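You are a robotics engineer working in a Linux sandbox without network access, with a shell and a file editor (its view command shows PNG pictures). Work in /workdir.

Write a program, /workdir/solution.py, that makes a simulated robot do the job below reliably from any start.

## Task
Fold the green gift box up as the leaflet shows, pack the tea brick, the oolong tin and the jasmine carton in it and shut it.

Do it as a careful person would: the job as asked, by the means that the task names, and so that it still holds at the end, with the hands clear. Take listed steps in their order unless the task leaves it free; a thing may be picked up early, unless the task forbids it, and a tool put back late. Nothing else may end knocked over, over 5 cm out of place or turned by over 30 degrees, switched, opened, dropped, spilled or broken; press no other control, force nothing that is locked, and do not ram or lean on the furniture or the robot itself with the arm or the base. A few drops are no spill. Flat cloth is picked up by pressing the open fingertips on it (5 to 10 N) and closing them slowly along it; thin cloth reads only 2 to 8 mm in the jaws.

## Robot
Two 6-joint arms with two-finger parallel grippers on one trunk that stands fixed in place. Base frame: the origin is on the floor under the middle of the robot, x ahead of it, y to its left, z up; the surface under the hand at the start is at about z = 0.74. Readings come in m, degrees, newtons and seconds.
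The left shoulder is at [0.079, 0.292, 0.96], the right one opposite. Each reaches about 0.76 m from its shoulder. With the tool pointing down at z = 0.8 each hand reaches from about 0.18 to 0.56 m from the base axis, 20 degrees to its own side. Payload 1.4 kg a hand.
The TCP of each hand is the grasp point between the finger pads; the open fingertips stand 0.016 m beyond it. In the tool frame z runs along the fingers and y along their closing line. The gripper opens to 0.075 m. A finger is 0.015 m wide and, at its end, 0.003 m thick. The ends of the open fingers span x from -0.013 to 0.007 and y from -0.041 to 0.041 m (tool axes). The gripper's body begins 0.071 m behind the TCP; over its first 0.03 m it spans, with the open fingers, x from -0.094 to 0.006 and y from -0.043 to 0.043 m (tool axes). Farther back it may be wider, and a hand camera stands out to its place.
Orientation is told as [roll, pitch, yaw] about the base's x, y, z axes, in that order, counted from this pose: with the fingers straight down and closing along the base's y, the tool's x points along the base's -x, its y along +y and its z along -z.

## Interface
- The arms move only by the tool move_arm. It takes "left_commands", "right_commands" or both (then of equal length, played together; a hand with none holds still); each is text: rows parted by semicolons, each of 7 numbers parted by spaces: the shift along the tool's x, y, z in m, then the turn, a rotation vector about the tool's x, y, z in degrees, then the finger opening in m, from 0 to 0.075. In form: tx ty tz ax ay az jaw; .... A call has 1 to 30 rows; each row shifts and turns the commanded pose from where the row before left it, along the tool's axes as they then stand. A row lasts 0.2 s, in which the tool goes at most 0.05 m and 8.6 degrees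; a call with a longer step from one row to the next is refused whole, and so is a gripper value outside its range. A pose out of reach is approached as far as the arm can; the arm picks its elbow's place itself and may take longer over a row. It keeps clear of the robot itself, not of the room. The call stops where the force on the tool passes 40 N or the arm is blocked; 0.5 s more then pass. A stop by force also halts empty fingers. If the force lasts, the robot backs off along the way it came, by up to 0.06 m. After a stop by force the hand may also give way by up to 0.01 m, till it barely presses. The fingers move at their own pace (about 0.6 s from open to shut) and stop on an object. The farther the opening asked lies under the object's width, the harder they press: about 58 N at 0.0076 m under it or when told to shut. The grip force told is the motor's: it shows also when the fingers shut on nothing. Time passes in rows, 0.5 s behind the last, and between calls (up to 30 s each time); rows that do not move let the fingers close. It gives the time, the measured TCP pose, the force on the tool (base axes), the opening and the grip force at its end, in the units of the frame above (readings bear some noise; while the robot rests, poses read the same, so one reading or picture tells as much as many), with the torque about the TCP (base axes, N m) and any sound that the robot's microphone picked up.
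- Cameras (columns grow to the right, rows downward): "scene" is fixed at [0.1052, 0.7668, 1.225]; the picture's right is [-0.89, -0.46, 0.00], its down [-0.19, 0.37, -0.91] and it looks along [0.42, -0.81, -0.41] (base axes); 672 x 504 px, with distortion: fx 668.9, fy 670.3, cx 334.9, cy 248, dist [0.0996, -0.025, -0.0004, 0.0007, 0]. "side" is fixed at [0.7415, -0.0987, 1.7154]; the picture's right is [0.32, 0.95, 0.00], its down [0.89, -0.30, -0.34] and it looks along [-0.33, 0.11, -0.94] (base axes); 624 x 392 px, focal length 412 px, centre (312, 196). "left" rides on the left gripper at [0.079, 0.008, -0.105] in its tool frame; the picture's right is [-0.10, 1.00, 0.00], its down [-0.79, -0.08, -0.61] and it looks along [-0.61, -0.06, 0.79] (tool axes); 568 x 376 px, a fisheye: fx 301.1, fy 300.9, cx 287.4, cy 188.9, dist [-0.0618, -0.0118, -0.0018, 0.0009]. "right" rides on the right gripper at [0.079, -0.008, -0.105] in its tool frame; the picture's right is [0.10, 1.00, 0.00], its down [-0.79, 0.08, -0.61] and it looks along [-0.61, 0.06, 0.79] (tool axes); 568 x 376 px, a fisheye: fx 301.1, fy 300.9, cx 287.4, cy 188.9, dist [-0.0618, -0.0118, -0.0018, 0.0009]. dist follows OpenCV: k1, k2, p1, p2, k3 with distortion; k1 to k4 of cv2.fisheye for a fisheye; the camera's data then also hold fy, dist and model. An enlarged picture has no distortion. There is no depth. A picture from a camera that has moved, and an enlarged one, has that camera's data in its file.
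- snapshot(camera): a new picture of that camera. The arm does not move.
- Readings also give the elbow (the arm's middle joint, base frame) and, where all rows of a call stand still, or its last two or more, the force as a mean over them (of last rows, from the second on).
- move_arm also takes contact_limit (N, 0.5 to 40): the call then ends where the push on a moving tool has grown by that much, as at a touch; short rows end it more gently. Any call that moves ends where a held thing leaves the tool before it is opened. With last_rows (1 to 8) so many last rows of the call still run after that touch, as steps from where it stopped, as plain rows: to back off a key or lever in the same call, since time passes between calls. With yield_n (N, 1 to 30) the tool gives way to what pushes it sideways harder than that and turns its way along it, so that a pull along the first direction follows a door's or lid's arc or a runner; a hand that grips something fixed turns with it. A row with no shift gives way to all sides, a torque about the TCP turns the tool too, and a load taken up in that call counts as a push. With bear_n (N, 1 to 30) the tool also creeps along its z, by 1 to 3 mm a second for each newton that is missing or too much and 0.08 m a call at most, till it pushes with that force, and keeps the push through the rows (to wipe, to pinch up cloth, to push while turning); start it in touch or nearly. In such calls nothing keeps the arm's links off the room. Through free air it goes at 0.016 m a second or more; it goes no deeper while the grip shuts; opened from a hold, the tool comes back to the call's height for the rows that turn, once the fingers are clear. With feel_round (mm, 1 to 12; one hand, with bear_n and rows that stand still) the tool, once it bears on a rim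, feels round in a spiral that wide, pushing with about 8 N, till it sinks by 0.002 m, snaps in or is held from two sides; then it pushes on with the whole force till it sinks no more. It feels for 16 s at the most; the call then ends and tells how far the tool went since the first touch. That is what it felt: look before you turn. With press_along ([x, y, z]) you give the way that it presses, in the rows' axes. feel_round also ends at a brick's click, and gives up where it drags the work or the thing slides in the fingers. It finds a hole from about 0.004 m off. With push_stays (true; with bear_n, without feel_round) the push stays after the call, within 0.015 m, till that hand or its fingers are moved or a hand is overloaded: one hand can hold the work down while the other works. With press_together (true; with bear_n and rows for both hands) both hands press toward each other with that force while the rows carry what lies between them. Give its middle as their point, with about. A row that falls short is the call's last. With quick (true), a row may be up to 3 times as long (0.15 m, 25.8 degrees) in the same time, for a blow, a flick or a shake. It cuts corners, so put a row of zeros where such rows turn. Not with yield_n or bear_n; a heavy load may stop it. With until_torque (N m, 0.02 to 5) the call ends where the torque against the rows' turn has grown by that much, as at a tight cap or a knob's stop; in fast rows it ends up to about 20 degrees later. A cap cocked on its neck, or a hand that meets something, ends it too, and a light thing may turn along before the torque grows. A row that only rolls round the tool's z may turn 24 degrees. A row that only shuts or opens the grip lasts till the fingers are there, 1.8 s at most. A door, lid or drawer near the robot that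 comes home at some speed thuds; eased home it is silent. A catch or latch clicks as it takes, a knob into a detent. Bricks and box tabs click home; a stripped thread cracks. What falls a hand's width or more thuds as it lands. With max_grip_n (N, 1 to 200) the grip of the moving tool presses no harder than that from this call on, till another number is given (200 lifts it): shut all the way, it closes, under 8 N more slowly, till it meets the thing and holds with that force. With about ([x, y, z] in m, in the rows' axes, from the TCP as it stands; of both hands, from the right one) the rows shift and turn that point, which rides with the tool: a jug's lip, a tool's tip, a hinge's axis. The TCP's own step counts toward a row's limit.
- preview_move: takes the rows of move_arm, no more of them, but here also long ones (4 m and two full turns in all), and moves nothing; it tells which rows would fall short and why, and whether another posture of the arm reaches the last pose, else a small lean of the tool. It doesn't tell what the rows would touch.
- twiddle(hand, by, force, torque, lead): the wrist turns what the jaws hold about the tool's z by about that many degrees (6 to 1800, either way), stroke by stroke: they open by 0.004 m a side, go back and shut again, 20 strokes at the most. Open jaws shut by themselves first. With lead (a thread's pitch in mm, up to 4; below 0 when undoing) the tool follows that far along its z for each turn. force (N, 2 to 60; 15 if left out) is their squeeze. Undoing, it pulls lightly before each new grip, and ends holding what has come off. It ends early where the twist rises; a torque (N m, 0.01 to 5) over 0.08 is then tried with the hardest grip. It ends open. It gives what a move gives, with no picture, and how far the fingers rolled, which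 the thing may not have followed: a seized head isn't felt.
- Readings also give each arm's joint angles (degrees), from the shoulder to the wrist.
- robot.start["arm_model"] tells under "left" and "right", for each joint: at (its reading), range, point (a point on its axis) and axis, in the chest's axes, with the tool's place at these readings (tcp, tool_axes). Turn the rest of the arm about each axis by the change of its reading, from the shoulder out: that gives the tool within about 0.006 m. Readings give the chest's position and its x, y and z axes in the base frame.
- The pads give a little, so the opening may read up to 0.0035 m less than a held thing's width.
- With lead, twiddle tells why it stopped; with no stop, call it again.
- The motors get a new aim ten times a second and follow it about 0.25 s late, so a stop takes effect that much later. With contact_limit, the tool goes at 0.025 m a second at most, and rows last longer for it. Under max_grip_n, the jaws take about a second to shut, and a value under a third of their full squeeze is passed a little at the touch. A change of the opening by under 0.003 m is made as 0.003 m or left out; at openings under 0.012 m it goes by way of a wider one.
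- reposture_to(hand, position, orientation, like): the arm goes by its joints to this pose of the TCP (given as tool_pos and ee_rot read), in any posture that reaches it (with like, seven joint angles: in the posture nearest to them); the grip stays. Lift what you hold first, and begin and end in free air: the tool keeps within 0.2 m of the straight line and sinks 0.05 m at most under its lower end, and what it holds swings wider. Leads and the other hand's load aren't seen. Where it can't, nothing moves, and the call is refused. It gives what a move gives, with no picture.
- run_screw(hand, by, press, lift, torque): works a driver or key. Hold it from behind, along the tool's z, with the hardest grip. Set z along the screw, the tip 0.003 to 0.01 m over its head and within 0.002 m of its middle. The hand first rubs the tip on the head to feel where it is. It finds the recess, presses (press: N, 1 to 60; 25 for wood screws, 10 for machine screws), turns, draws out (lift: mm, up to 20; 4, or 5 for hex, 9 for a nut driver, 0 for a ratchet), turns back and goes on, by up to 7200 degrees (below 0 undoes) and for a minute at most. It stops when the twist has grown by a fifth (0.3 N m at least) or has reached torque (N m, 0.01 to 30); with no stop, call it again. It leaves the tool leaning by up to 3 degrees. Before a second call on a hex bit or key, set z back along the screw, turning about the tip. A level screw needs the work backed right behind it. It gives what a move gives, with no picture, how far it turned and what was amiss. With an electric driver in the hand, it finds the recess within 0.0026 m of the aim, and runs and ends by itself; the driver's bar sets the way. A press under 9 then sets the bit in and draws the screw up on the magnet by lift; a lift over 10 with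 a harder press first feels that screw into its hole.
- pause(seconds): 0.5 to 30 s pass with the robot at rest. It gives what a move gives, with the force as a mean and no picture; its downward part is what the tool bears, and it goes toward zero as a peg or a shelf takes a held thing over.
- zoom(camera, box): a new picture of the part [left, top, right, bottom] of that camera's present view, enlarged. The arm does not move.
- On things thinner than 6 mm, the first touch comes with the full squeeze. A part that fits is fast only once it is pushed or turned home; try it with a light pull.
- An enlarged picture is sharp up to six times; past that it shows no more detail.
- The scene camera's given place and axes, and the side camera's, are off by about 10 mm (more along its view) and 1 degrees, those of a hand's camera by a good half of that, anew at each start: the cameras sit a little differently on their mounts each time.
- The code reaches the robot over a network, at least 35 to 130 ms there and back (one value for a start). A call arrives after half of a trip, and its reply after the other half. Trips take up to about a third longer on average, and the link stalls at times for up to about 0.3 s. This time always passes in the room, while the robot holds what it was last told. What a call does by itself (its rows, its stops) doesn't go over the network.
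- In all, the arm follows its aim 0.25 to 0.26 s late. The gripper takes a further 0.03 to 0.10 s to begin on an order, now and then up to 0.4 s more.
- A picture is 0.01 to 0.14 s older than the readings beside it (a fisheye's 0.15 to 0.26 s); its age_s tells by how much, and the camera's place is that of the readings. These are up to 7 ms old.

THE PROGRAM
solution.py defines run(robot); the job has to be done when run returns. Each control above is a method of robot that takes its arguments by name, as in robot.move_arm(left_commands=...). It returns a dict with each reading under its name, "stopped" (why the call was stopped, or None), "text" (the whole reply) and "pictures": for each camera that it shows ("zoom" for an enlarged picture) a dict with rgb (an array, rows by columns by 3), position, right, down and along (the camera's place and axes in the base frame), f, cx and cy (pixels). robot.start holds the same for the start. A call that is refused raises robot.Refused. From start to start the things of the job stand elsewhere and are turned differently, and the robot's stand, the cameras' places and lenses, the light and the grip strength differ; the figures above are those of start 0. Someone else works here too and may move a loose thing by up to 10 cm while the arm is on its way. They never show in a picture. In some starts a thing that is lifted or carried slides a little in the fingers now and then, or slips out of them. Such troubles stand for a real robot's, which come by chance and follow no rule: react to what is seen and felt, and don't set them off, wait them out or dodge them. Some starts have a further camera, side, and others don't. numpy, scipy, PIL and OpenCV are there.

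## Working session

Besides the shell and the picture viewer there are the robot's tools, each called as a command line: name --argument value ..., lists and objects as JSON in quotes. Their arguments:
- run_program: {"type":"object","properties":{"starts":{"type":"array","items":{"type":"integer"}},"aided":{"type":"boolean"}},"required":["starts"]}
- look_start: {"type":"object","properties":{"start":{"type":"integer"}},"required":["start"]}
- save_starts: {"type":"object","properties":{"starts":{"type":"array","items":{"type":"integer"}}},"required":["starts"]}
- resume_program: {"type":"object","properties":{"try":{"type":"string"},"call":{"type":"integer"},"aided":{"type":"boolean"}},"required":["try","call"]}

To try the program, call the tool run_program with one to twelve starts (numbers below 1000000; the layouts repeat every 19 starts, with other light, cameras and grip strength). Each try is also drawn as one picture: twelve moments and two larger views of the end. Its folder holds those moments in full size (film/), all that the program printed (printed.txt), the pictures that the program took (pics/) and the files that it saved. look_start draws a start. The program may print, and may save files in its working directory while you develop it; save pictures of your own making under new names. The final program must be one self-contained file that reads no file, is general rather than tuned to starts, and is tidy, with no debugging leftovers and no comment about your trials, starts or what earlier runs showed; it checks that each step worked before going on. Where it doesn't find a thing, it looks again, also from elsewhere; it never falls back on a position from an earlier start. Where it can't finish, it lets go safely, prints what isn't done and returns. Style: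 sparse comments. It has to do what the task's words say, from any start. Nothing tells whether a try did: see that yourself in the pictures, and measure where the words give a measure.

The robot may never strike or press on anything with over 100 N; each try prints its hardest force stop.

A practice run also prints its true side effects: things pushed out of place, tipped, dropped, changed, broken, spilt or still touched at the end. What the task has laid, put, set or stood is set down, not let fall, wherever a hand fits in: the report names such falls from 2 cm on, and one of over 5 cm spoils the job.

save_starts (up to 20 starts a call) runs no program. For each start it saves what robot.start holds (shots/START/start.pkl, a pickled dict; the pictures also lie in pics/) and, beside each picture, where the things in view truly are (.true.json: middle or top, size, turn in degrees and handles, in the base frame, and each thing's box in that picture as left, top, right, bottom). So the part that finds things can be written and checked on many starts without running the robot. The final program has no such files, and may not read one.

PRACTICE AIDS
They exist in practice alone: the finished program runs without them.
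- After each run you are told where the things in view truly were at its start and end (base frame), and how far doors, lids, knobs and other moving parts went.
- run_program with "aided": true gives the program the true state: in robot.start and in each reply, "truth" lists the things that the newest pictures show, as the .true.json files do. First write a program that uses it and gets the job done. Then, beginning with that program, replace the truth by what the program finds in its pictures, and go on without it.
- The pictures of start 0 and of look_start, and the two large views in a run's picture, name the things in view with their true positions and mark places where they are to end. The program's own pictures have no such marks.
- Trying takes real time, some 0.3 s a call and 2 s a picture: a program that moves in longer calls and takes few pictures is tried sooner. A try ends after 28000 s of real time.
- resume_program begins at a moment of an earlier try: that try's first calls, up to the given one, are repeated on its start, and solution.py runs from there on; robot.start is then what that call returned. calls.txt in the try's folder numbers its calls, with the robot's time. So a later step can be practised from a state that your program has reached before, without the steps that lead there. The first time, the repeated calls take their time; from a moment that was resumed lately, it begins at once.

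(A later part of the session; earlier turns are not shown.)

```bash
cd /workdir/dev; for f in x2.py x3.py x4.py x5.py x6.py x7.py x8.py x9.py dry.py t8.py t11.py t14.py tr.sh z.py v.py; do echo "#### $f"; cat $f; done
```

```text
#### x2.py
def rep(b,t):
    T_=b.true_box();print(t,'#%d'%b.n,'est',fm(b.box[:3,3]*1e3),'%.1f'%yaw_of(b.box),'true',fm(T_[:2,3]*1e3),'%.0f'%yaw_of(T_),'misfit',fm(b.calibration.misfit))
def main(b):
    b.park(LEFT,RIGHT)
    B,score=find_blank([b.shoot('scene')])
    b.calibration.moved(B);b.calibrate(3);rep(b,'first')
    goal=flat_pose(0.38,0.0,180)
    for i in range(4):
        if np.linalg.norm((b.box-goal)[:2,3])<0.012 and abs(wrap(yaw_of(b.box)-180))<4: break
        b.slide_blank(goal);rep(b,'slid')
        b.park(LEFT,RIGHT);b.calibrate(1);rep(b,'seen')
    b.calibrate(7);rep(b,'cal')
    print('STATE',dict(box=b.box.round(5).tolist(),**{h:np.r_[a.offset,a.mount].round(5).tolist() for h,a in b.arms.items()}))
#### x3.py
def lean(d,t,stalk):
    "fingers point down and toward d, t degrees off the vertical"
    t=np.radians(t);return attitude(np.sin(t)*unit(d)-np.cos(t)*Z,stalk)
def lower(R,d,jaw=OPEN): return TIP-Y*np.sign(R[:,1]@d)*jaw/2
HR=lean(-Y,35,X);HP=np.array([.025,.02,.003])
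def edge(a,t,fr=0,ft=0,r=.0575,x=.025,fz=0):
    R=lean(Y,t,X);u=np.radians(a);e=np.array([0,-np.cos(u),np.sin(u)]);n=np.array([0,np.sin(u),np.cos(u)])
    return Way(R,np.array([x,-.054,HALF])+r*e-HALF*n,-fr*e+ft*n+fz*Z,OPEN,lower(lean(Y,0,X),Y))
def main(b):
    o=edge(0,0).at
    b.go({RIGHT:[Way(HR,HP+.08*Z,jaw=0),Way(HR,HP+.012*Z)],LEFT:Way(lean(Y,5,X),(.025,-.125,.06),at=o)})
    b.go({RIGHT:Way(HR,HP,-20*Z)},step=.01);b.show(RIGHT);b.call('snapshot',camera='scene')
    for t,f in ((12,10),(4,10),(-4,10),(4,16)):
        b.go({LEFT:[Way(lean(Y,t,X),(.025,-.125,.02),at=o),edge(0,t,r=.068,fz=-3),edge(0,t,3,fz=-3)]},step=.008)
        b.go({LEFT:edge(0,t,f,fz=-3),RIGHT:Way(HR,HP,(0,-f*.6,-20))},step=.01);b.show(LEFT,'t%d f%d'%(t,f),o)
        for a,ft in ((0,0),(3,2),(7,3),(12,4),(18,4),(25,4),(35,4),(45,4)):
            b.go({LEFT:edge(a,t,f,ft)},step=.005);b.show(LEFT,'%d tilt %.1f'%(a,np.degrees(np.arcsin((b.box[:3,:3].T@b.arms[LEFT].pose[:3,2])[1]))),o)
            if np.linalg.norm(b.force(LEFT,o))<f/2: break
        b.go({LEFT:Way(lean(Y,t,X),(.025,-.125,.05),at=o),RIGHT:Way(HR,HP,-20*Z)},step=.02);b.show(LEFT,'out',o)
        if b.true_angles()['front']>8: break
    b.peek('scene')
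#### x4.py
def lean(d,t,stalk):
    t=np.radians(t);return attitude(np.sin(t)*unit(d)-np.cos(t)*Z,stalk)
def lower(R,d,jaw=OPEN): return TIP-Y*np.sign(R[:,1]@d)*jaw/2
X0=.03
def pinch(a,N,jaw=None,I=-.041,dz=0,w=None):
    u=np.radians(a);E=np.array([X0,-.054-.0575*np.cos(u),.0575*np.sin(u)]);P=np.array([X0,I,.003]);d=E-P
    R=lean(-Y,np.degrees(np.arctan2(d[2],-d[1])),X)
    return Way(R,P+dz*Z,-N*Z,jaw,lower(R,-Y,w or np.linalg.norm(d)))
def main(b):
    b.call('snapshot',camera='scene')
    for J,N in ((10,15),(20,22),(30,30)):
        b.go({LEFT:[pinch(0,0,OPEN,dz=.06,w=OPEN),pinch(0,0,OPEN,dz=.005,w=OPEN)]});b.settle(LEFT);b.show(LEFT,'over',pinch(0,0,w=OPEN).at)
        b.go({LEFT:pinch(0,N,w=OPEN)},step=.01);b.show(LEFT,'down',pinch(0,0,w=OPEN).at)
        b.jaws(LEFT,0.04,max_grip_n=J,hold=4);b.show(LEFT,'shut',pinch(0,0,w=b.arms[LEFT].width).at)
        for a in (4,8,12,18,25,35,45,55):
            b.go({LEFT:pinch(a,N)},step=.005,turn=3);b.show(LEFT,'%d tilt %.1f'%(a,np.degrees(np.arcsin((b.box[:3,:3].T@b.arms[LEFT].pose[:3,2])[1]))),pinch(0,0,w=b.arms[LEFT].width).at)
            if b.arms[LEFT].width<.05: break
        b.peek('scene',(0,-.06,.02),.2)
        b.jaws(LEFT,OPEN,hold=2);b.show(LEFT,'open')
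        b.go({LEFT:[pinch(a,0,OPEN),pinch(a,0,OPEN,dz=.06)]});b.show(LEFT,'out')
        if b.true_angles()['front']>8: break
#### x5.py
exec_=None
def lean(d,t,stalk):
    t=np.radians(t);return attitude(np.sin(t)*unit(d)-np.cos(t)*Z,stalk)
X0=.03
def g(a,r=0.040,jaw=None,f=0,tilt=None):
    t=np.radians(a);e=np.array([0,-np.cos(t),np.sin(t)])
    return Way(lean(Y,90-(tilt or a),X),np.array([X0,-0.054,0.0015])+r*e,[0,0,-f],jaw,(0,0,0))
def main(b):
    b.call('snapshot',camera='scene')
    b.jaws(LEFT,OPEN,hold=2);b.show(LEFT,'open')
    b.go({LEFT:[Way(lean(-Y,25,X),(X0,-.08,.03)),Way(lean(-Y,20,X),(X0,-.09,.09))]});b.show(LEFT,'out')
    a0=b.true_angles()['front']
    b.go({LEFT:[g(45,.12,.05),g(a0,.08,tilt=45),g(a0,tilt=45)]});b.show(LEFT,'at')
    b.go({LEFT:g(a0+8,tilt=45,jaw=0,f=3)},hold=3,max_grip_n=40);b.show(LEFT,'grip')
    for a1 in (45,60,75,90,100,110,120,'wait',70,50,110):
        w=a1=='wait';a1=120 if w else a1
        if a1!=45:
            a0=b.true_angles()['front']
            b.go({LEFT:g(a0,tilt=max(a0,45))},step=0.01);b.go({LEFT:g(a0,jaw=0,tilt=max(a0,45))},hold=3)
            b.go({LEFT:[g(a,f=3,tilt=max(a,45)) for a in np.linspace(a0,a1,5)[1:]]},step=0.01)
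        else: b.go({LEFT:g(45,f=3)})
        a=b.arms[LEFT];J=a.chain.full(a.q)[1];wr=np.linalg.solve(J.T,STIFFNESS*(a.goal-a.q));R=b.box[:3,:3].T
        tq=R@wr[3:]+np.cross(b.where(LEFT,(0,0,0))-(X0,-.054,0),R@wr[:3])
        b.show(LEFT,'%d M%.2f'%(a1,tq[0]),(0,0,0))
        if w: b.call('pause',seconds=30);b.show(LEFT,'held')
        b.go({LEFT:g(a1,jaw=0.06)},hold=3);b.show(LEFT,'  free')
    b.peek('scene')
    b.call('pause',seconds=30);b.show(LEFT)
#### x6.py
def main(b):
    b.call('snapshot',camera='scene')
    H=LEFT;S=-1;F=b.box@crease('front',{});x=-.03;pit=0
    def P(t,w,jaw,N,dz=0,d=0.001,share=0):
        W=Way(astride(90+t,S,pit),(x,-d,.0015+dz),-N*Z,jaw,inner_tip(S,w));W.at=inner_tip(S,w*(1-2*share));return W
    for T in (27,37,37,37):
        w=.075
        b.go({H:[P(-3,w,w,0,.03,.010),P(-3,w,w,0,.004,.010)]},F);b.settle(H)
        b.go({H:P(-3,w,w,22,0,.010,.1)},F,step=.01)
        b.go({H:P(-3,.066,.04,22,0,.008,.1)},F,hold=5,max_grip_n=16);w=b.arms[H].width;sh(b,H,F,'shut',inner_tip(S,w))
        ok=b.go({H:P(10,w,None,22,0,.005)},F,step=.005,turn=3);w=b.arms[H].width;sh(b,H,F,'10',inner_tip(S,w))
        ok=b.go({H:P(T,w,None,20,0,.002)},F,step=.005,turn=3,max_grip_n=22);sh(b,H,F,'%d'%T,inner_tip(S,w))
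        b.go({H:P(T,.072,.072,3,0,.006)},F,hold=2);pit=15
        b.go({H:P(0,.072,.072,0,0.01,.006)},F);print('  rest',b.state())
        if b.true_angles()['front']>35: break
    b.go({H:P(0,.072,.072,0,.08)},F)
    a0=b.true_angles()['front']
    if a0<20: return
    g=lambda a,r=.04,jaw=None,f=0: Way(astride(a,S,15),polar(a,r,x)+.003*Y,-f*Z,jaw,(0,0,0))
    b.go({H:[g(50,.13,.03),g(a0,.09),g(a0)]},F)
    for a1 in (60,75,90,100,110,120,'wait',70,50,110):
        w=a1=='wait';a1=120 if w else a1
        a0=b.true_angles()['front']
        b.go({H:g(a0)},F,step=0.01);b.go({H:g(a0,jaw=0)},F,hold=3,max_grip_n=50)
        b.go({H:[g(a,f=3) for a in np.linspace(a0,a1,5)[1:]]},F,step=0.01)
        sh(b,H,F,'%d M%.2f'%(a1,moment(b,H,F)),(0,0,0))
        if w: b.call('pause',seconds=30)
        b.go({H:g(a1,jaw=0.06)},F,hold=3);print('   free',b.true_angles()['front'])
    b.call('pause',seconds=30);b.show(H)
#### x7.py
def main(b):
    b.call('snapshot',camera='scene')
    b.box=b.box@pose(p=(-.003,-.002,0))
    F=b.box@crease('front',{});S=-1;x=-.02
    hold=lambda dz,N: Way(astride(135,S,10),(x,-.095,.0015+dz),-N*Z,0)
    att=lambda a:astride(42+(a-35)*.4,S,12)
    def push(a,r=.04,off=0): return Way(att(a),polar(a,r,x)-rot(X,a)@Z*(.004+off),jaw=0)
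    b.go({RIGHT:[hold(.08,0),hold(.01,0)]},F);b.go({RIGHT:hold(0,20)},F,step=.01)
    a0=32
    b.go({LEFT:Way(astride(40,S,15),polar(35,.08,x))},F);b.jaws(LEFT,0,hold=3)
    b.go({LEFT:[push(a0,.07,off=.01),push(a0,off=.008)]},F)
    for a1,wait in ((115,0),(115,0),(115,0),(115,5),(115,15),(115,30),(115,60),(115,120),(115,240)):
        a,f=sweep(b,LEFT,F,a0,a1,.04,x,att)
        t0=b.true_angles()['front']
        for _ in range(int(np.ceil(wait/30))): b.call('pause',seconds=min(wait,30))
        t1=b.true_angles()['front'];b.go({LEFT:[push(u) for u in np.linspace(a,a0,5)]+[push(a0,off=.006)]},F,step=.02)
        a0=b.true_angles()['front'];print(wait,t0,t1,'rest',a0)
        if a0>115: break
    for _ in range(4): b.call('pause',seconds=30);b.call('snapshot',camera='scene');print(b.true_angles()['front'])
#### x8.py
def main(b):
    b.cheat()
    print('click',b.roll(-1) or b.press_wall(-1));b.park(LEFT,RIGHT);b.cheat()
#### x9.py
def main(b):
    b.park(LEFT,RIGHT)
    for y in (0.18,0.3,0.45):
      for name,R in (('toward p0',attitude(-Z,-X)),('toward p-20',attitude(-Z-X*.36,-X)),('toward p30',attitude(-Z+X*.58,-X)),('own',attitude(-Z,Y)),('own lean',attitude(-Z-X*.45,Y)),('opp',attitude(-Z,-Y)),('diag',attitude(-Z,Y-X))):
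        a=b.arms[LEFT];w=Way(R,(0.33,y,TABLE+0.035))
        if a.solve(w.pose,a.chain.rest) is None: print(y,name,'unreach');continue
        ok=b.travel({LEFT:Way(R,(0.38,y,TABLE+0.06))});M=a.chain.fk(a.goal)
        d=M[:3,:3].T@(-X*0.007);e=M[:3,:3].T@(-Z*0.05)
        r=b.call('preview_move',left_commands=';'.join(['%f %f %f 0 0 0 0.075'%tuple(e)]+['%f %f %f 0 0 0 0.075'%tuple(d)]*29))
        print('P',y,name,ok,fm(apply(M,TIP),'%.3f'),r['text'][:420].replace('\n',' / '))
#### dry.py
# dry run of solution.py on a kinematic stand-in: finds python errors and unreachable poses
import sys,pickle,numpy as np,io,contextlib,os
os.chdir('/tmp');G={};exec(open('/workdir/solution.py').read(),G);globals().update({k:v for k,v in G.items() if not k.startswith('__')})
S=pickle.load(open('/workdir/shots/1/start.pkl','rb'))
class Fake:
    class Refused(Exception): pass
    def __init__(s):
        s.start=dict(S);R=G['RESUME']
        if R: s.start.update(R['reply']);s.start['arm_model']=R['model']
        s.a={h:Arm(h,s.start) for h in (LEFT,RIGHT)}
        if R:
            for h in s.a: s.a[h].q=R['e']['arms'][h]['goal']
        s.M={h:a.chain.fk(a.q) for h,a in s.a.items()}
    def reply(s,text=''):
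        r=dict(text=text,stopped=None,pictures={})
        for h,a in s.a.items():
            M=a.chain.fk(a.q);r[h+'_tool_pos']=M[:3,3];r[h+'_ee_rot']=Rotation.from_matrix(M[:3,:3]@DOWN).as_euler('xyz',degrees=True)
            r[h+'_joint angles']=np.insert(np.degrees(a.q),2,0);r[h+'_grip_width']=a.width;r[h+'_finger_force']=10;r[h+'_contact_force']=[0,0,0]
        return r
    def move_arm(s,left_commands=None,right_commands=None,**k):
        t=''
        for h,c in ((LEFT,left_commands),(RIGHT,right_commands)):
            for row in (c or '').split(';') if c else []:
                v=np.array(row.split(),float);assert 0<=v[6]<=.075 and np.linalg.norm(v[:3])<=.05 and np.linalg.norm(v[3:6])<=8.6,v
                s.M[h]=s.M[h]@twist(np.r_[v[:3],np.radians(v[3:6])]);a=s.a[h];a.q,m=a.chain.ik(s.M[h],a.q);a.width=max(v[6],.039 if k.get("max_grip_n")==35 else .003)
                if m>1e-3: t=h+' hand out of reach';s.M[h]=a.chain.fk(a.q)
        return s.reply(t)
    def snapshot(s,camera): return {**s.reply(),'pictures':{camera:S['pictures'][camera]}}
    def zoom(s,camera,box): return {**s.reply(),'pictures':{'zoom':S['pictures']['scene']}}
    def pause(s,seconds): return s.reply()
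class A(dict):
    def __missing__(s,k): return float(sys.argv[1]) if len(sys.argv)>1 else 40.
G['Dbg'].true_angles=lambda s:A();G['Dbg'].true_box=lambda s:s.box
buf=io.StringIO()
try:
    with contextlib.redirect_stdout(buf): G['run'](Fake())
finally:
    L=buf.getvalue().split('\n');bad=[i for i,l in enumerate(L) if 'GIVEUP' in l or 'TEXT' in l]
    print('dry: %d lines'%len(L),[L[max(i-1,0)][:60]+' >> '+L[i][:150] for i in bad[:4]])
#### t8.py
from off import *
class Off(TOP):
    "prints per go(): worst margins"
    def __init__(s,B,ang): s.box=B;s.angles=dict.fromkeys(NAMES,0.);s.angles.update(ang);s.arms=ARMS;s.cur={};s.rows={}
    def go(s,ways,**k):
        f=sys._getframe(1);key='%s:%d'%(f.f_code.co_name,f.f_lineno)
        for h,w in ways.items():
            for x in (w if isinstance(w,list) else [w]):
                if x.jaw is None: x.jaw=s.arms[h].jaw
                s.arms[h].jaw=x.jaw
                s.cur[h]=x;r=check(s.box,s.cur,s.angles,quiet=True);s.rows.setdefault((key,h),[]).append((r[h],r.get('gap',9)))
                if r[h]: s.arms[h].q=s.arms[h].goal=r[h]['q']
        return True
    travel=go
    def report(s):
        for (key,h),R in s.rows.items():
            ok=[r for r,g in R if r]
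            if not ok: print(key,h[0],'UNREACH');continue
            D={}
            for r in ok:
                for n,d in r['D'].items(): D[n]=min(D.get(n,9),d)
            m=np.min([r['mar'] for r in ok],0)
            print(key,h[0],'UNREACH%d'%(len(R)-len(ok)) if len(ok)<len(R) else '','mar J%d:%.0f'%(m.argmin()+1,m.min()),'trunk %.0f z %.0f/%.0f gap %.0f'%tuple(1e3*min(v) for v in ([r['trunk'] for r in ok],[r['zf'] for r in ok],[r['zb'] for r in ok],[g for r,g in R])),' '.join('%s:%.0f'%(short(n),1e3*d) for n,d in D.items() if d<.006))
        s.rows={}
    def settle(s,*a): pass
    def call(s,*a,**k): pass
    def jaws(s,h,j,**k): s.arms[h].jaw=j;return True
if __name__=='__main__':
    ang={'front':88,'back':86}
    for s in (-1,1): ang['front ear',s]=-20;ang['back ear',s]=-25
    o=Off(flat_pose(.37,0,-90),ang)
    o.hold_base(-1);o.fold_ear(('back ear',1),152);o.report();o.fold_ear(('front ear',1),152);o.report()
#### t11.py
from off import *
def truth(i):
    T={}
    for f in glob.glob(f'/workdir/shots/{i}/pics/*.true.json'):
        d=json.load(open(f));d=d if isinstance(d,list) else d.get('things',d)
        for t in d: T[t['name']]=t
    return T
if __name__=='__main__':
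  for i in range(19):
    T=truth(i);b=T['green gift box'];o='%2d box %s %4.0f |'%(i,fm(b['centre'][:2],'%.2f'),b['yaw'])
    for n in ('tea brick','oolong tin','jasmine carton'):
        if n not in T: o+=' %s ?'%n[0];continue
        t=T[n];a=ARMS[LEFT if t['centre'][1]>b['centre'][1] else RIGHT];o+=' %s %s %4.0f '%(n[0],fm(t['centre'][:2],'%5.2f'),(t['yaw']+180)%180-90)
        L=rot(Z,t['yaw'])@Y
        if L[0]>0: L=-L
        for s in (L,-L):
            for p in (0,15,30,45):
                w=Way(attitude(-Z-s*np.tan(np.radians(p)),s),np.r_[t['centre'][:2],TABLE+.008]);q,m=a.chain.ik(w.pose,a.chain.rest)
                mar=np.degrees(np.minimum(q-a.chain.limits[:,0],a.chain.limits[:,1]-q)).min()
                o+='.' if m>1e-3 else 'T' if trunkdist((lambda P:P[np.linalg.norm(P[:,:2]-(.07,.3*a.side),axis=1)>.11])(armpts(a.chain,q,.075)))<.05 else 'o' if mar<4 else '#'
            o+=' '
    print(o,[n for n in T if 'green' not in n and n not in ('tea brick','oolong tin','jasmine carton')])
  print(np.degrees(ARMS[LEFT].chain.limits).round())
#### t14.py
from t8 import *
class O(Off):
    def sweep(s,hand,crease,start,end,way,*a,**k):
        s.go({hand:[way(t) for t in np.linspace(start,end,4)]});return end
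    def follow(s,hand,ways,*a): s.go({hand:ways})
ang={'front':90,'back':90,'tuck':10}
for s in (-1,1): ang.update({('front ear',s):90,('back ear',s):90,('outer',s):90,('top',s):82,('inner',s):98})
ang.update({('wing',1):90,('wing',-1):90})
o=O(flat_pose(.38,0,-90),ang);up=o.pin_wall();o.bend_tuck(125);o.angles.update(tuck=73);o.lead_tuck();o.go(up);o.press_lid();o.report()
#### tr.sh
#!/bin/bash
# trace of the last run; angles are shown only when they change
d=$(ls -d /workdir/runs/* | sort | tail -1); python3 - $d/trace.txt ${1:-0} ${2:-99999} <<'P'
import sys,re
last={};box=''
for l in open(sys.argv[1]):
    if '|' not in l: continue
    a,b=l.rstrip().split('|');n=int(a.split()[0][1:]);ch=[]
    for k,v in re.findall(r'(\w+)=(-?\d+)',b):
        if abs(last.get(k,0)-int(v))>1: ch.append(k+'='+v);last[k]=int(v)
    m=re.search(r'BOX.*? t\d+',b);bx=m.group(0) if m and m.group(0)!=box else '';box=m.group(0) if m else box
    if int(sys.argv[2])<=n<=int(sys.argv[3]): print(re.sub(r'fold_|_wall','',a).replace('-0 ','0 ')+'|',bx,*ch)
P
#### z.py
# montage of the zooms (or other kind) of a run: z.py RUN KIND COLS SCALE [slice]
import sys,glob,os
from mont import *
a=sys.argv[1:]+[None]*5
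d=sorted(glob.glob('/workdir/runs/*'),key=lambda s:int(os.path.basename(s).split('_')[0]))[-1] if a[0]=='.' else glob.glob(f'/workdir/runs/{int(a[0]):03d}_*')[0]
f=sorted(glob.glob(d+'/pics/*%s.png'%a[1]),key=lambda s:int(os.path.basename(s).split('_')[0]))
if a[4]: f=eval('f['+a[4]+']')
ims=[(255*(cv2.imread(x)/255.)**0.7).astype(np.uint8) for x in f]
mont(ims,int(a[2]),float(a[3]),'/workdir/view/a.png',[os.path.basename(x)[:-4] for x in f]);print(d,len(f))
#### v.py
import sys,glob,os
from mont import *
a=sys.argv[1:]
d=sorted(glob.glob('/workdir/runs/*'),key=lambda s:int(os.path.basename(s).split('_')[0]))[-1] if not a or a[0]=='.' else glob.glob(f'/workdir/runs/{int(a[0]):03d}_*')[0]
f=sorted(glob.glob(d+'/pics/*.png'),key=lambda s:int(os.path.basename(s).split('_')[0]))
f=[x for x in f if not os.path.basename(x).startswith('000')]
if len(a)>1: f=eval('f['+a[1]+']') if ':' in a[1] else [x for x in f if int(os.path.basename(x).split('_')[0]) in eval('['+a[1]+']')]
cols=int(a[2]) if len(a)>2 else 3;sc=float(a[3]) if len(a)>3 else 0.7
ims=[(255*(cv2.imread(x)/255.)**0.7).astype(np.uint8) for x in f]
mont(ims,cols,sc,'/workdir/view/a.png',[os.path.basename(x)[:-4] for x in f]);print(d,len(f))
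```

```bash
cd /workdir; ls runs | tail -80 | tr '\n' ' '; du -sh runs; df -h . | tail -1; ls runs/068_start1 runs/068_start1/pics | head -40; ls shots/1 shots/1/pics; cat shots/1/pics/000_scene.true.json | head -c 1500
```

```text
002_start0 003_start0 004_start8 005_start8 006_start9 007_start8 008_start8 009_start8 010_start8 011_start8 012_start8 013_start8 014_start8 015_start8 016_start8 017_start1 018_start1 019_start1 020_start1 021_start1 022_start1 023_start1 024_start1 025_start1 026_start1 027_start1 028_start1 029_start1 030_start1 031_start1 032_start1 033_start1 034_start1 035_start1 036_start1 037_start1 038_start1 039_start1 040_start1 041_start1 042_start1 043_start1 044_start1 045_start1 046_start1 047_start1 048_start1 049_start1 050_start1 051_start1 052_start1 053_start1 054_start1 055_start1 056_start1 057_start1 058_start1 059_start1 060_start1 061_start1 062_start1 063_start1 064_start1 065_start1 066_start1 067_start1 068_start1 069_start1 070_start1 531M	runs
/dev/vda        252G  2.0G   80G   3% /
runs/068_start1:
calls.txt
film
film.png
log.pkl
pics
printed.txt
solution.py
trace.txt

runs/068_start1/pics:
537_scene.json
537_scene.png
538_side.json
538_side.png
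551_scene.json
551_scene.png
552_side.json
552_side.png
553_scene.json
553_scene.png
554_zoom.json
554_zoom.png
573_scene.json
573_scene.png
574_side.json
574_side.png
575_zoom.json
575_zoom.png
582_scene.json
582_scene.png
583_side.json
583_side.png
584_zoom.json
584_zoom.png
585_side.json
585_side.png
586_zoom.json
586_zoom.png
shots/1:
pics
start.pkl

shots/1/pics:
000_left.json
000_left.png
000_left.true.json
000_right.json
000_right.png
000_right.true.json
000_scene.json
000_scene.png
000_scene.true.json
000_side.json
000_side.png
000_side.true.json
{"time_s": 0.0, "things": [{"name": "green gift box", "centre": [0.416, -0.169, 0.741], "size": [0.186, 0.108, 0.003], "yaw": 175.0, "tilt": 0, "foot_top_z": [0.74, 0.743], "box": [361, 285, 511, 327]}, {"name": "tea brick", "centre": [0.422, 0.198, 0.75], "size": [0.04, 0.07, 0.02], "yaw": -94.0, "tilt": 0, "foot_top_z": [0.74, 0.76], "box": [248, 373, 326, 420]}, {"name": "green gift box inside", "top": [0.415, -0.173, 0.743], "size": [0.142, 0.081], "yaw": 175.0}, {"name": "oolong tin", "centre": [0.396, 0.279, 0.751], "size": [0.04, 0.07, 0.022], "yaw": -149.0, "tilt": 0, "foot_top_z": [0.74, 0.762], "box": [229, 407, 284, 470]}, {"name": "jasmine carton", "centre": [0.462, -0.5, 0.751], "size": [0.04, 0.07, 0.022], "yaw": 97.0, "tilt": 0, "foot_top_z": [0.74, 0.762], "box": [460, 240, 502, 258]}, {"name": "green gift box right back ear", "centre": [0.296, -0.241, 0.741], "handles": [[0.278, -0.236, 0.741]], "moves": "turns", "axis": [0.08, 1.0, 0.0], "pivot": [0.319, -0.245, 0.741], "now": 0.0, "shut_open": [90.0, 0.0], "box": [511, 295, 555, 311]}, {"name": "green gift box right outer wall", "centre": [0.294, -0.159, 0.741], "moves": "turns", "axis": [0.08, 1.0, 0.0], "pivot": [0.323, -0.161, 0.741], "now": -0.0, "shut_open":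 [90.0, 0.0], "box": [481, 305, 555, 337]}, {"name": "green gift box back wall", "centre": [0.409, -0.252, 0.741], "moves": "turns", "axis": [-1.0, 0.08, 0.0], "pivot": [0.411, -0.223, 0.741], "now": -0.0, "shut_open": [90.0, 0.0], "box": [401, 277,
```

```bash
cd /workdir/runs; for r in 030 032 034 036 037 039 042 044 045 051 054 055 060 065 067 068; do echo "#### $r"; sed -n '/^def main(b)/,/^RESUME=pickle/p' ${r}_start1/solution.py | grep -v '^RESUME' | cut -c1-260; grep -v TEXT ${r}_start1/printed.txt | cut -c1-200 | tail -8; done
```

```text
#### 030
def main(b):
    b.cheat();print(b.pinch(RIGHT,'tuck',.0508,40,x=.0));b.cheat('tuck')
    b.fold_back_wall(160);b.cheat('back');b.peek('scene');b.park(RIGHT)
    for i in range(3):
        print(b.pinch(LEFT,'front',.0575,30,15*(i>0),.02));b.cheat('front')
        if b.angles['front']>24: break
    b.fold_front_wall(160);b.park(LEFT);b.cheat('front');b.peek('scene')
back #96 379 178 -173 back=7 lid=27 tuck=14
False
front #106 381 175 -174 back=6
False
front #113 381 171 -174 back=6
False
front #120 383 166 -175 back=5
front #131 383 165 -175 back=5 tuck=13
#### 032
def main(b):
    b.cheat()
    for t in (15,25):
        print(b.pinch(RIGHT,'tuck',.0508,t,x=.0));b.cheat('tuck')
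    b.fold_back_wall(160);b.cheat('back');b.peek('scene');b.park(RIGHT)
    if b.angles['back']<70: return
    for i in range(4):
        print(b.pinch(LEFT,'front',.0575,30 if i else 15,15*(i>0),.02));b.cheat('front')
        if b.angles['front']>24: break
    b.fold_front_wall(160);b.park(LEFT);b.cheat('front');b.peek('scene')
 #69 387 -5 -179 
True
tuck #79 387 -8 -179 tuck=5
True
tuck #89 385 -3 -179 tuck=12
back #106 392 74 -176 back=64 tuck=13
#### 034
def main(b):
    b.cheat()
    for jaw,tool,press in ((0.012,42,18),(0.004,42,18),(0,65,18),(0,42,5),(0.012,36,12),(0,42,18)):
        c=b.crease('back')
        def holder(lift,press=0.,j=jaw):
            R=c.astride(180-tool,10)
            return Way(R,c.point(180,.072,.01)+(HALF+lift)*Z,-press*Z,j,finger(R,-Z,jaw))
        b.go({LEFT:[holder(.05),holder(.01)]});b.go({LEFT:holder(0,press)},step=.01);b.call('pause',seconds=5)
        b.go({LEFT:[holder(.002),holder(.02)]},step=.015);b.call('snapshot',camera='scene');print(jaw,tool,press,b.state(),'%.1f'%(1e3*b.arms[LEFT].width))
        b.go({LEFT:holder(.02,j=.03)},hold=2);b.cheat()
0 65 18 BOX -3 15 1 y1 t0 tuck=12 0.0
 #111 392 -18 180 tuck=12
0 42 5 tuck=12 0.0
 #118 392 -18 180 tuck=12
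0.012 36 12 tuck=12 12.2
 #125 392 -18 180 tuck=12
0 42 18 BOX -4 5 18 y0 t6 tuck=12 0.0
 #132 396 -13 180 BOX 0 0 8 y0 t4 Lfe=3 Lout=3 tuck=12
#### 036
def main(b):
    b.cheat()
    for i in range(1):
        b.fold_back_wall(162);b.cheat('back')
    b.peek('scene');b.park(RIGHT)
    if b.angles['back']<70: return
    for i in range(4):
        print(b.pinch(LEFT,'front',.0575,30 if i else 15,15*(i>0),.02));b.cheat('front')
        if b.angles['front']>24: break
    b.fold_front_wall(160);b.park(LEFT);b.cheat('front');b.peek('scene')
front #139 387 -5 -178 back=91 front=3 Lbe=-29 tuck=10
True
front #149 387 -8 -179 back=77 front=14 Lbe=-26 tuck=10
True
front #159 388 -9 -179 back=76 front=22 Lbe=-25 tuck=10
True
front #169 390 -9 -180 back=76 front=29 Lbe=-24
front #179 388 -47 179 back=80 Lbe=-23 Rbe=-23 tuck=10
#### 037
def main(b):
    b.cheat();c=b.crease('back')
    def holder(lift,press=0.): return Way(c.astride(112,10),c.point(180,.05,.01)+(HALF+lift)*Z,-press*Z,0)
    def pusher(a,r=.046,gap=0.): return Way(c.astride(30,10),c.point(a,r,.01,.004+gap),jaw=0)
    b.go({LEFT:[holder(.1),holder(.01)]});b.go({LEFT:holder(0,10)},step=.01)
    b.go({RIGHT:[pusher(30,.2),pusher(70,gap=.02),pusher(70)]})
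    for e in (88,96,106):
        b.sweep(RIGHT,c,75,e,pusher);b.cheat('at');b.go({RIGHT:pusher(65)},step=.008);b.cheat('rest')
    b.call('pause',seconds=20);b.cheat('later')
    b.go({RIGHT:pusher(30,.2)});b.go({LEFT:[holder(.002),holder(.04)]},step=.015)
    for t in (80,72,64):
        b.go({LEFT:Way(c.astride(100,10),c.point(t,.1,.01,-.004)+0*Z,jaw=0) if 0 else Way(c.astride(135,10),c.point(t,.09,.01,-.004),jaw=0)},step=.008);b.cheat('back to')
        b.go({LEFT:Way(c.astride(135,10),c.point(110,.09,.01,-.004),jaw=0)},step=.008);b.cheat('rest')
rest #191 390 -9 -180 back=92 front=29 Lbe=-24 Rbe=-24
later #193 390 -9 -180 back=92 front=29 Lbe=-24 Rbe=-24
back to #197 390 -12 -180 back=85 front=29 Lbe=-24 Rbe=-24 tuck=10
rest #199 390 -12 -180 back=85 front=29 Lbe=-24 Rbe=-24 tuck=10
back to #201 390 -13 -180 back=79 front=29 Lbe=-24 Rbe=-24 tuck=10
rest #203 390 -13 -180 back=79 front=29 Lbe=-24 Rbe=-24 tuck=10
back to #205 394 -23 176 back=77 front=29 Lbe=-24 Rbe=-24 tuck=10
rest #207 394 -23 176 back=77 front=29 Lbe=-24 Rbe=-24 tuck=10
#### 039
def main(b):
    b.cheat()
    b.fold_front_wall(162);b.park(LEFT,RIGHT);b.cheat('front');b.peek('scene')
 #160 388 -9 -179 back=76 front=22 Lbe=-25 tuck=10
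front #181 388 -22 177 back=78 Lbe=-23 Rbe=-24 Rfe=-17 tuck=10
#### 042
def main(b):
    b.cheat()
    print(b.turn_box(flat_pose(.37,0,-90,b.box[2,3])));b.park(RIGHT);b.cheat('turned');b.peek('scene')
    for side in (1,-1):
        h=RIGHT if side>0 else LEFT
        up=b.hold_side(-side)
        for kind in ('back ear','front ear'):
            b.fold_ear((kind,side),152)
        b.go(up);b.park(LEFT,RIGHT);b.cheat('ears');b.peek('scene');b.peek('side')
 #183 388 -22 177 back=78 front=89 Lbe=-23 Lfe=-17 Rbe=-24 Rfe=-17 tuck=10
True
turned #193 373 5 -90 back=78 front=89 Lbe=-23 Lfe=-17 Rbe=-24 Rfe=-17 tuck=10
ears #214 346 28 -102 back=88 front=89 Lbe=-23 Lfe=-17 Rbe=18 Rfe=-17 tuck=10
ears #236 334 12 -92 back=89 front=89 Lbe=22 Lfe=-17 Rbe=21 Rfe=-17 Rout=-2 tuck=10
#### 044
def main(b):
    b.cheat()
    for side in (1,):
        h=RIGHT if side>0 else LEFT
        up=b.hold_base(-side);b.peek('side')
        for kind in ('back ear','front ear'):
            b.fold_ear((kind,side),152)
        b.go(up);b.park(LEFT,RIGHT);b.cheat('ears');b.peek('scene');b.peek('side')
 #195 373 5 -90 back=78 front=89 Lbe=-23 Lfe=-17 Rbe=-24 Rfe=-17 tuck=10
ears #236 372 5 -90 back=79 front=79 Lbe=-23 Lfe=-17 Rbe=88 Rfe=84 tuck=10
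#### 045
def main(b):
    b.cheat()
    up=b.hold_base(1)
    for kind in ('back ear','front ear'):
        b.fold_ear((kind,-1),155)
    b.go(up);b.park(LEFT,RIGHT);b.cheat('ears')
    for tilt in (15,30,30):
        b.travel({RIGHT:Way(b.aim(-Z,-Y),b.at(.185,-.02,.1))})
        print(b.pinch(RIGHT,('inner',1),.058,tilt,20,-.02));b.cheat('pinched')
    b.park(RIGHT);b.cheat();b.peek('scene')
ears #259 372 5 -90 back=78 front=75 Lbe=85 Lfe=90 Rbe=88 Rfe=84 tuck=10
False
pinched #269 366 -1 -92 back=78 front=75 Lbe=85 Lfe=90 Rbe=87 Rfe=83 tuck=10
False
pinched #278 366 -1 -92 back=78 front=75 Lbe=85 Lfe=90 Rbe=87 Rfe=83 tuck=10
False
pinched #288 364 -3 -93 back=78 front=75 Lbe=85 Lfe=90 Rbe=87 Rfe=83 tuck=10
 #291 364 -3 -93 back=78 front=75 Lbe=85 Lfe=90 Rbe=87 Rfe=83 tuck=10
#### 051
def main(b):
    b.peek('side')
    b.roll(1);b.peek('scene');b.peek('side');print([l for l in b.heard.split('\n') if 'click' in l or 'sound' in l or 'heard' in l])
['heard: click, clickclock: 533.3']
#### 054
def main(b):
    b.cheat()
    for h in b.arms: b.arms[h].jaw=b.arms[h].jaw
    r,l=b.arms[RIGHT],b.arms[LEFT]
    b.jaws(RIGHT,0.03);M=r.chain.fk(r.target+r.offset)
    b.go({RIGHT:Way(M[:3,:3],apply(M,TIP)+0.09*Z)},step=.015);M=l.chain.fk(l.target+l.offset)
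    b.go({LEFT:Way(M[:3,:3],apply(M,TIP))});b.jaws(LEFT,0.035);b.go({LEFT:Way(M[:3,:3],apply(M,TIP)+0.08*Z)})
    b.park(LEFT,RIGHT);b.cheat('parked');items(b)
    b.shift(LEFT,titem(b,'oolong tin'),flat_pose(0.47,0.41,-90))
    b.shift(LEFT,titem(b,'tea brick'),flat_pose(0.37,0.41,-90))
    b.park(LEFT);b.cheat('shifted');items(b)
    b.roll(-1);print([l for l in b.heard.split('\n') if 'heard' in l]);b.park(LEFT,RIGHT);b.cheat('rolled');b.peek('scene');b.peek('side')
oolong tin 0.396 0.279 0.751 -149.0 tilt 0 in box -273 28 11
jasmine carton 0.462 -0.500 0.751 97.0 tilt 0 in box 507 80 11
shifted #318 373 6 -89 back=88 front=90 Lbe=85 Lfe=90 Rbe=90 Rfe=90 Rinn=97 Rout=90 Rtop=82 tuck=10
tea brick 0.362 0.412 0.750 -89.0 tilt 0 in box -406 -4 10
oolong tin 0.461 0.412 0.751 -89.0 tilt 0 in box -404 95 11
jasmine carton 0.462 -0.500 0.751 97.0 tilt 0 in box 507 80 11
[]
rolled #348 373 5 -89 back=91 front=90 Lbe=90 Lfe=90 Linn=106 Lout=90 Ltop=70 lid=3 Rbe=90 Rfe=90 Rinn=97 Rout=90 Rtop=82 tuck=10
#### 055
def main(b):
    b.cheat()
    b.seat(-1);b.park(LEFT);b.cheat('seated')
    b.seat(1);b.park(RIGHT);b.cheat('seated')
    b.pack(LEFT,titem(b,'tea brick'),-0.03,-0.03);b.cheat();items(b)
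    b.pack(LEFT,titem(b,'oolong tin'),0.03,-0.01);b.park(LEFT);b.cheat();items(b)
    b.pack(RIGHT,titem(b,'jasmine carton'),0.043,0.041);b.park(RIGHT);b.cheat();items(b)
    b.peek('scene');b.peek('side')
 #391 374 5 -89 back=90 front=90 Lbe=90 Lfe=90 Linn=105 Lout=90 Ltop=70 Rbe=90 Rfe=90 Rinn=97 Rout=90 Rtop=82 tuck=12
tea brick 0.376 0.062 0.753 -96.0 tilt 0 in box -57 3 13
oolong tin 0.381 0.013 0.754 -90.0 tilt 0 in box -8 7 14
jasmine carton 0.462 -0.500 0.751 97.0 tilt 0 in box 506 79 11
 #404 373 2 -88 back=90 front=90 Lbe=90 Lfe=90 Linn=105 Lout=90 Ltop=70 Rbe=90 Rfe=90 Rinn=97 Rout=90 Rtop=82 tuck=12
tea brick 0.375 0.058 0.753 -95.0 tilt 0 in box -56 4 13
oolong tin 0.380 0.010 0.754 -90.0 tilt 0 in box -8 7 14
jasmine carton 0.364 -0.044 0.754 91.0 tilt 0 in box 46 -11 14
#### 060
def main(b):
    b.cheat()
    print('click',b.roll(-1));b.park(LEFT,RIGHT);b.cheat()
    for h,n,lo,sl in ((LEFT,'tea brick',-.03,-.03),(LEFT,'oolong tin',.03,-.003),(RIGHT,'jasmine carton',.046,.044)):
        b.pack(h,titem(b,n),lo,sl);b.park(h);b.cheat(n)
    items(b);print('PACKED',b.n)
    b.fold_wing(1,158);b.cheat('w1');b.peek('scene',(0,0.03,0.08),0.45)
    b.fold_wing(-1,158);b.cheat('w2');b.park(LEFT,RIGHT);b.cheat();b.peek('scene',(0,0.03,0.08),0.45);b.peek('side',(0,0.03,0.08),0.45)
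jasmine carton #400 372 0 -87 back=89 front=90 Lbe=90 Lfe=90 Linn=101 Lout=90 Ltop=78 Rbe=90 Rfe=90 Rinn=97 Rout=90 Rtop=82 tuck=10
tea brick 0.375 0.051 0.753 -99.0 tilt 0 in box -51 6 13
oolong tin 0.381 0.006 0.754 -94.0 tilt 0 in box -6 9 14
jasmine carton 0.365 -0.044 0.754 92.0 tilt 0 in box 44 -9 14
PACKED 400
w1 #419 368 -1 -86 back=89 front=90 Lbe=90 Lfe=90 Linn=101 Lout=90 Ltop=78 Rbe=90 Rfe=90 Rinn=97 Rwin=94 Rout=90 Rtop=82 tuck=8
w2 #441 365 -1 -86 back=89 front=90 Lbe=90 Lfe=90 Linn=101 Lwin=91 Lout=90 Ltop=78 Rbe=90 Rfe=90 Rinn=97 Rwin=94 Rout=90 Rtop=82 tuck=7
 #445 365 -1 -86 back=89 front=90 Lbe=90 Lfe=90 Linn=101 Lwin=91 Lout=90 Ltop=78 Rbe=90 Rfe=90 Rinn=97 Rwin=94 Rout=90 Rtop=82 tuck=7
#### 065
def main(b):
    b.cheat()
    print('press',b.press_wall(-1));b.park(LEFT);b.cheat('pressed')
    b.bend_tuck();b.cheat('tuck');b.peek('scene',(0,0.03,0.08),0.45)
    b.shut_lid();b.park(LEFT,RIGHT);b.cheat('shut');b.peek('scene',(0,0.03,0.08),0.45);b.peek('side',(0,0.03,0.08),0.45)
 #447 365 -1 -86 back=89 front=90 Lbe=90 Lfe=90 Linn=101 Lwin=91 Lout=90 Ltop=78 Rbe=90 Rfe=90 Rinn=97 Rwin=94 Rout=90 Rtop=82 tuck=7
press True
pressed #455 365 -1 -86 back=89 front=90 Lbe=90 Lfe=90 Linn=91 Lwin=91 Lout=90 Ltop=88 Rbe=90 Rfe=90 Rinn=97 Rwin=94 Rout=90 Rtop=82 tuck=7
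tuck #464 364 -2 -85 back=90 front=90 Lbe=90 Lfe=90 Linn=91 Lwin=91 Lout=90 Ltop=88 Rbe=90 Rfe=90 Rinn=97 Rwin=94 Rout=90 Rtop=82 tuck=39
shut #492 414 7 -82 back=90 front=90 Lbe=90 Lfe=90 Linn=91 Lwin=91 Lout=90 Ltop=88 lid=42 Rbe=90 Rfe=90 Rinn=97 Rwin=94 Rout=90 Rtop=82 tuck=38
#### 067
def main(b):
    b.cheat();up=b.pin_wall()
    b.bend_tuck(125);b.cheat('tuck');b.peek('scene',(0,0.03,0.08),0.45)
    b.lead_tuck();b.go(up);b.cheat('led');b.peek('scene',(0,0.03,0.08),0.45);b.press_lid();b.park(LEFT,RIGHT);b.cheat('shut');b.peek('scene',(0,0.03,0.08),0.45);b.peek('side',(0,0.03,0.08),0.45)
 #457 365 -1 -86 back=89 front=90 Lbe=90 Lfe=90 Linn=91 Lwin=91 Lout=90 Ltop=88 Rbe=90 Rfe=90 Rinn=97 Rwin=94 Rout=90 Rtop=82 tuck=7
tuck #477 365 -1 -86 back=91 front=90 Lbe=90 Lfe=90 Linn=91 Lwin=91 Lout=90 Ltop=88 Rbe=90 Rfe=90 Rinn=97 Rwin=94 Rout=90 Rtop=82 tuck=37
led #499 366 -1 -85 back=91 front=90 Lbe=90 Lfe=90 Linn=91 Lwin=91 Lout=90 Ltop=88 lid=70 Rbe=90 Rfe=90 Rinn=97 Rwin=94 Rout=90 Rtop=83 tuck=33
shut #508 421 36 -86 back=91 front=91 Lbe=90 Lfe=90 Linn=91 Lwin=91 Lout=90 Ltop=88 lid=49 Rbe=90 Rfe=90 Rinn=96 Rwin=94 Rout=90 Rtop=83 tuck=37
#### 068
def main(b):
    b.cheat();up={LEFT:Way(b.arms[LEFT].pose[:3,:3],b.at(-.12,-.03,.09))}
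    b.bend_tuck(120);b.cheat('tuck');b.peek('scene',(0,0.03,0.08),0.45)
    b.lead_tuck();b.go(up);b.cheat('led');b.peek('scene',(0,0.03,0.08),0.45);b.press_lid();b.park(LEFT,RIGHT);b.cheat('shut');b.peek('scene',(0,0.03,0.08),0.45);b.peek('side',(0,0.03,0.08),0.45)
 #463 365 -1 -86 back=89 front=90 Lbe=90 Lfe=90 Linn=91 Lwin=91 Lout=90 Ltop=88 Rbe=90 Rfe=90 Rinn=97 Rwin=94 Rout=90 Rtop=82 tuck=7
tuck #477 366 -3 -85 back=90 front=90 Lbe=90 Lfe=90 Linn=91 Lwin=91 Lout=90 Ltop=88 lid=-13 Rbe=90 Rfe=90 Rinn=97 Rwin=94 Rout=90 Rtop=82 tuck=65
led #499 366 -3 -85 back=91 front=89 Lbe=90 Lfe=90 Linn=91 Lwin=91 Lout=90 Ltop=88 lid=66 Rbe=90 Rfe=90 Rinn=97 Rwin=94 Rout=90 Rtop=82 tuck=103
shut #508 364 -4 -85 back=91 front=89 Lbe=90 Lfe=90 Linn=91 Lwin=91 Lout=90 Ltop=88 lid=91 Rbe=90 Rfe=90 Rinn=97 Rwin=94 Rout=90 Rtop=82 tuck=88
```

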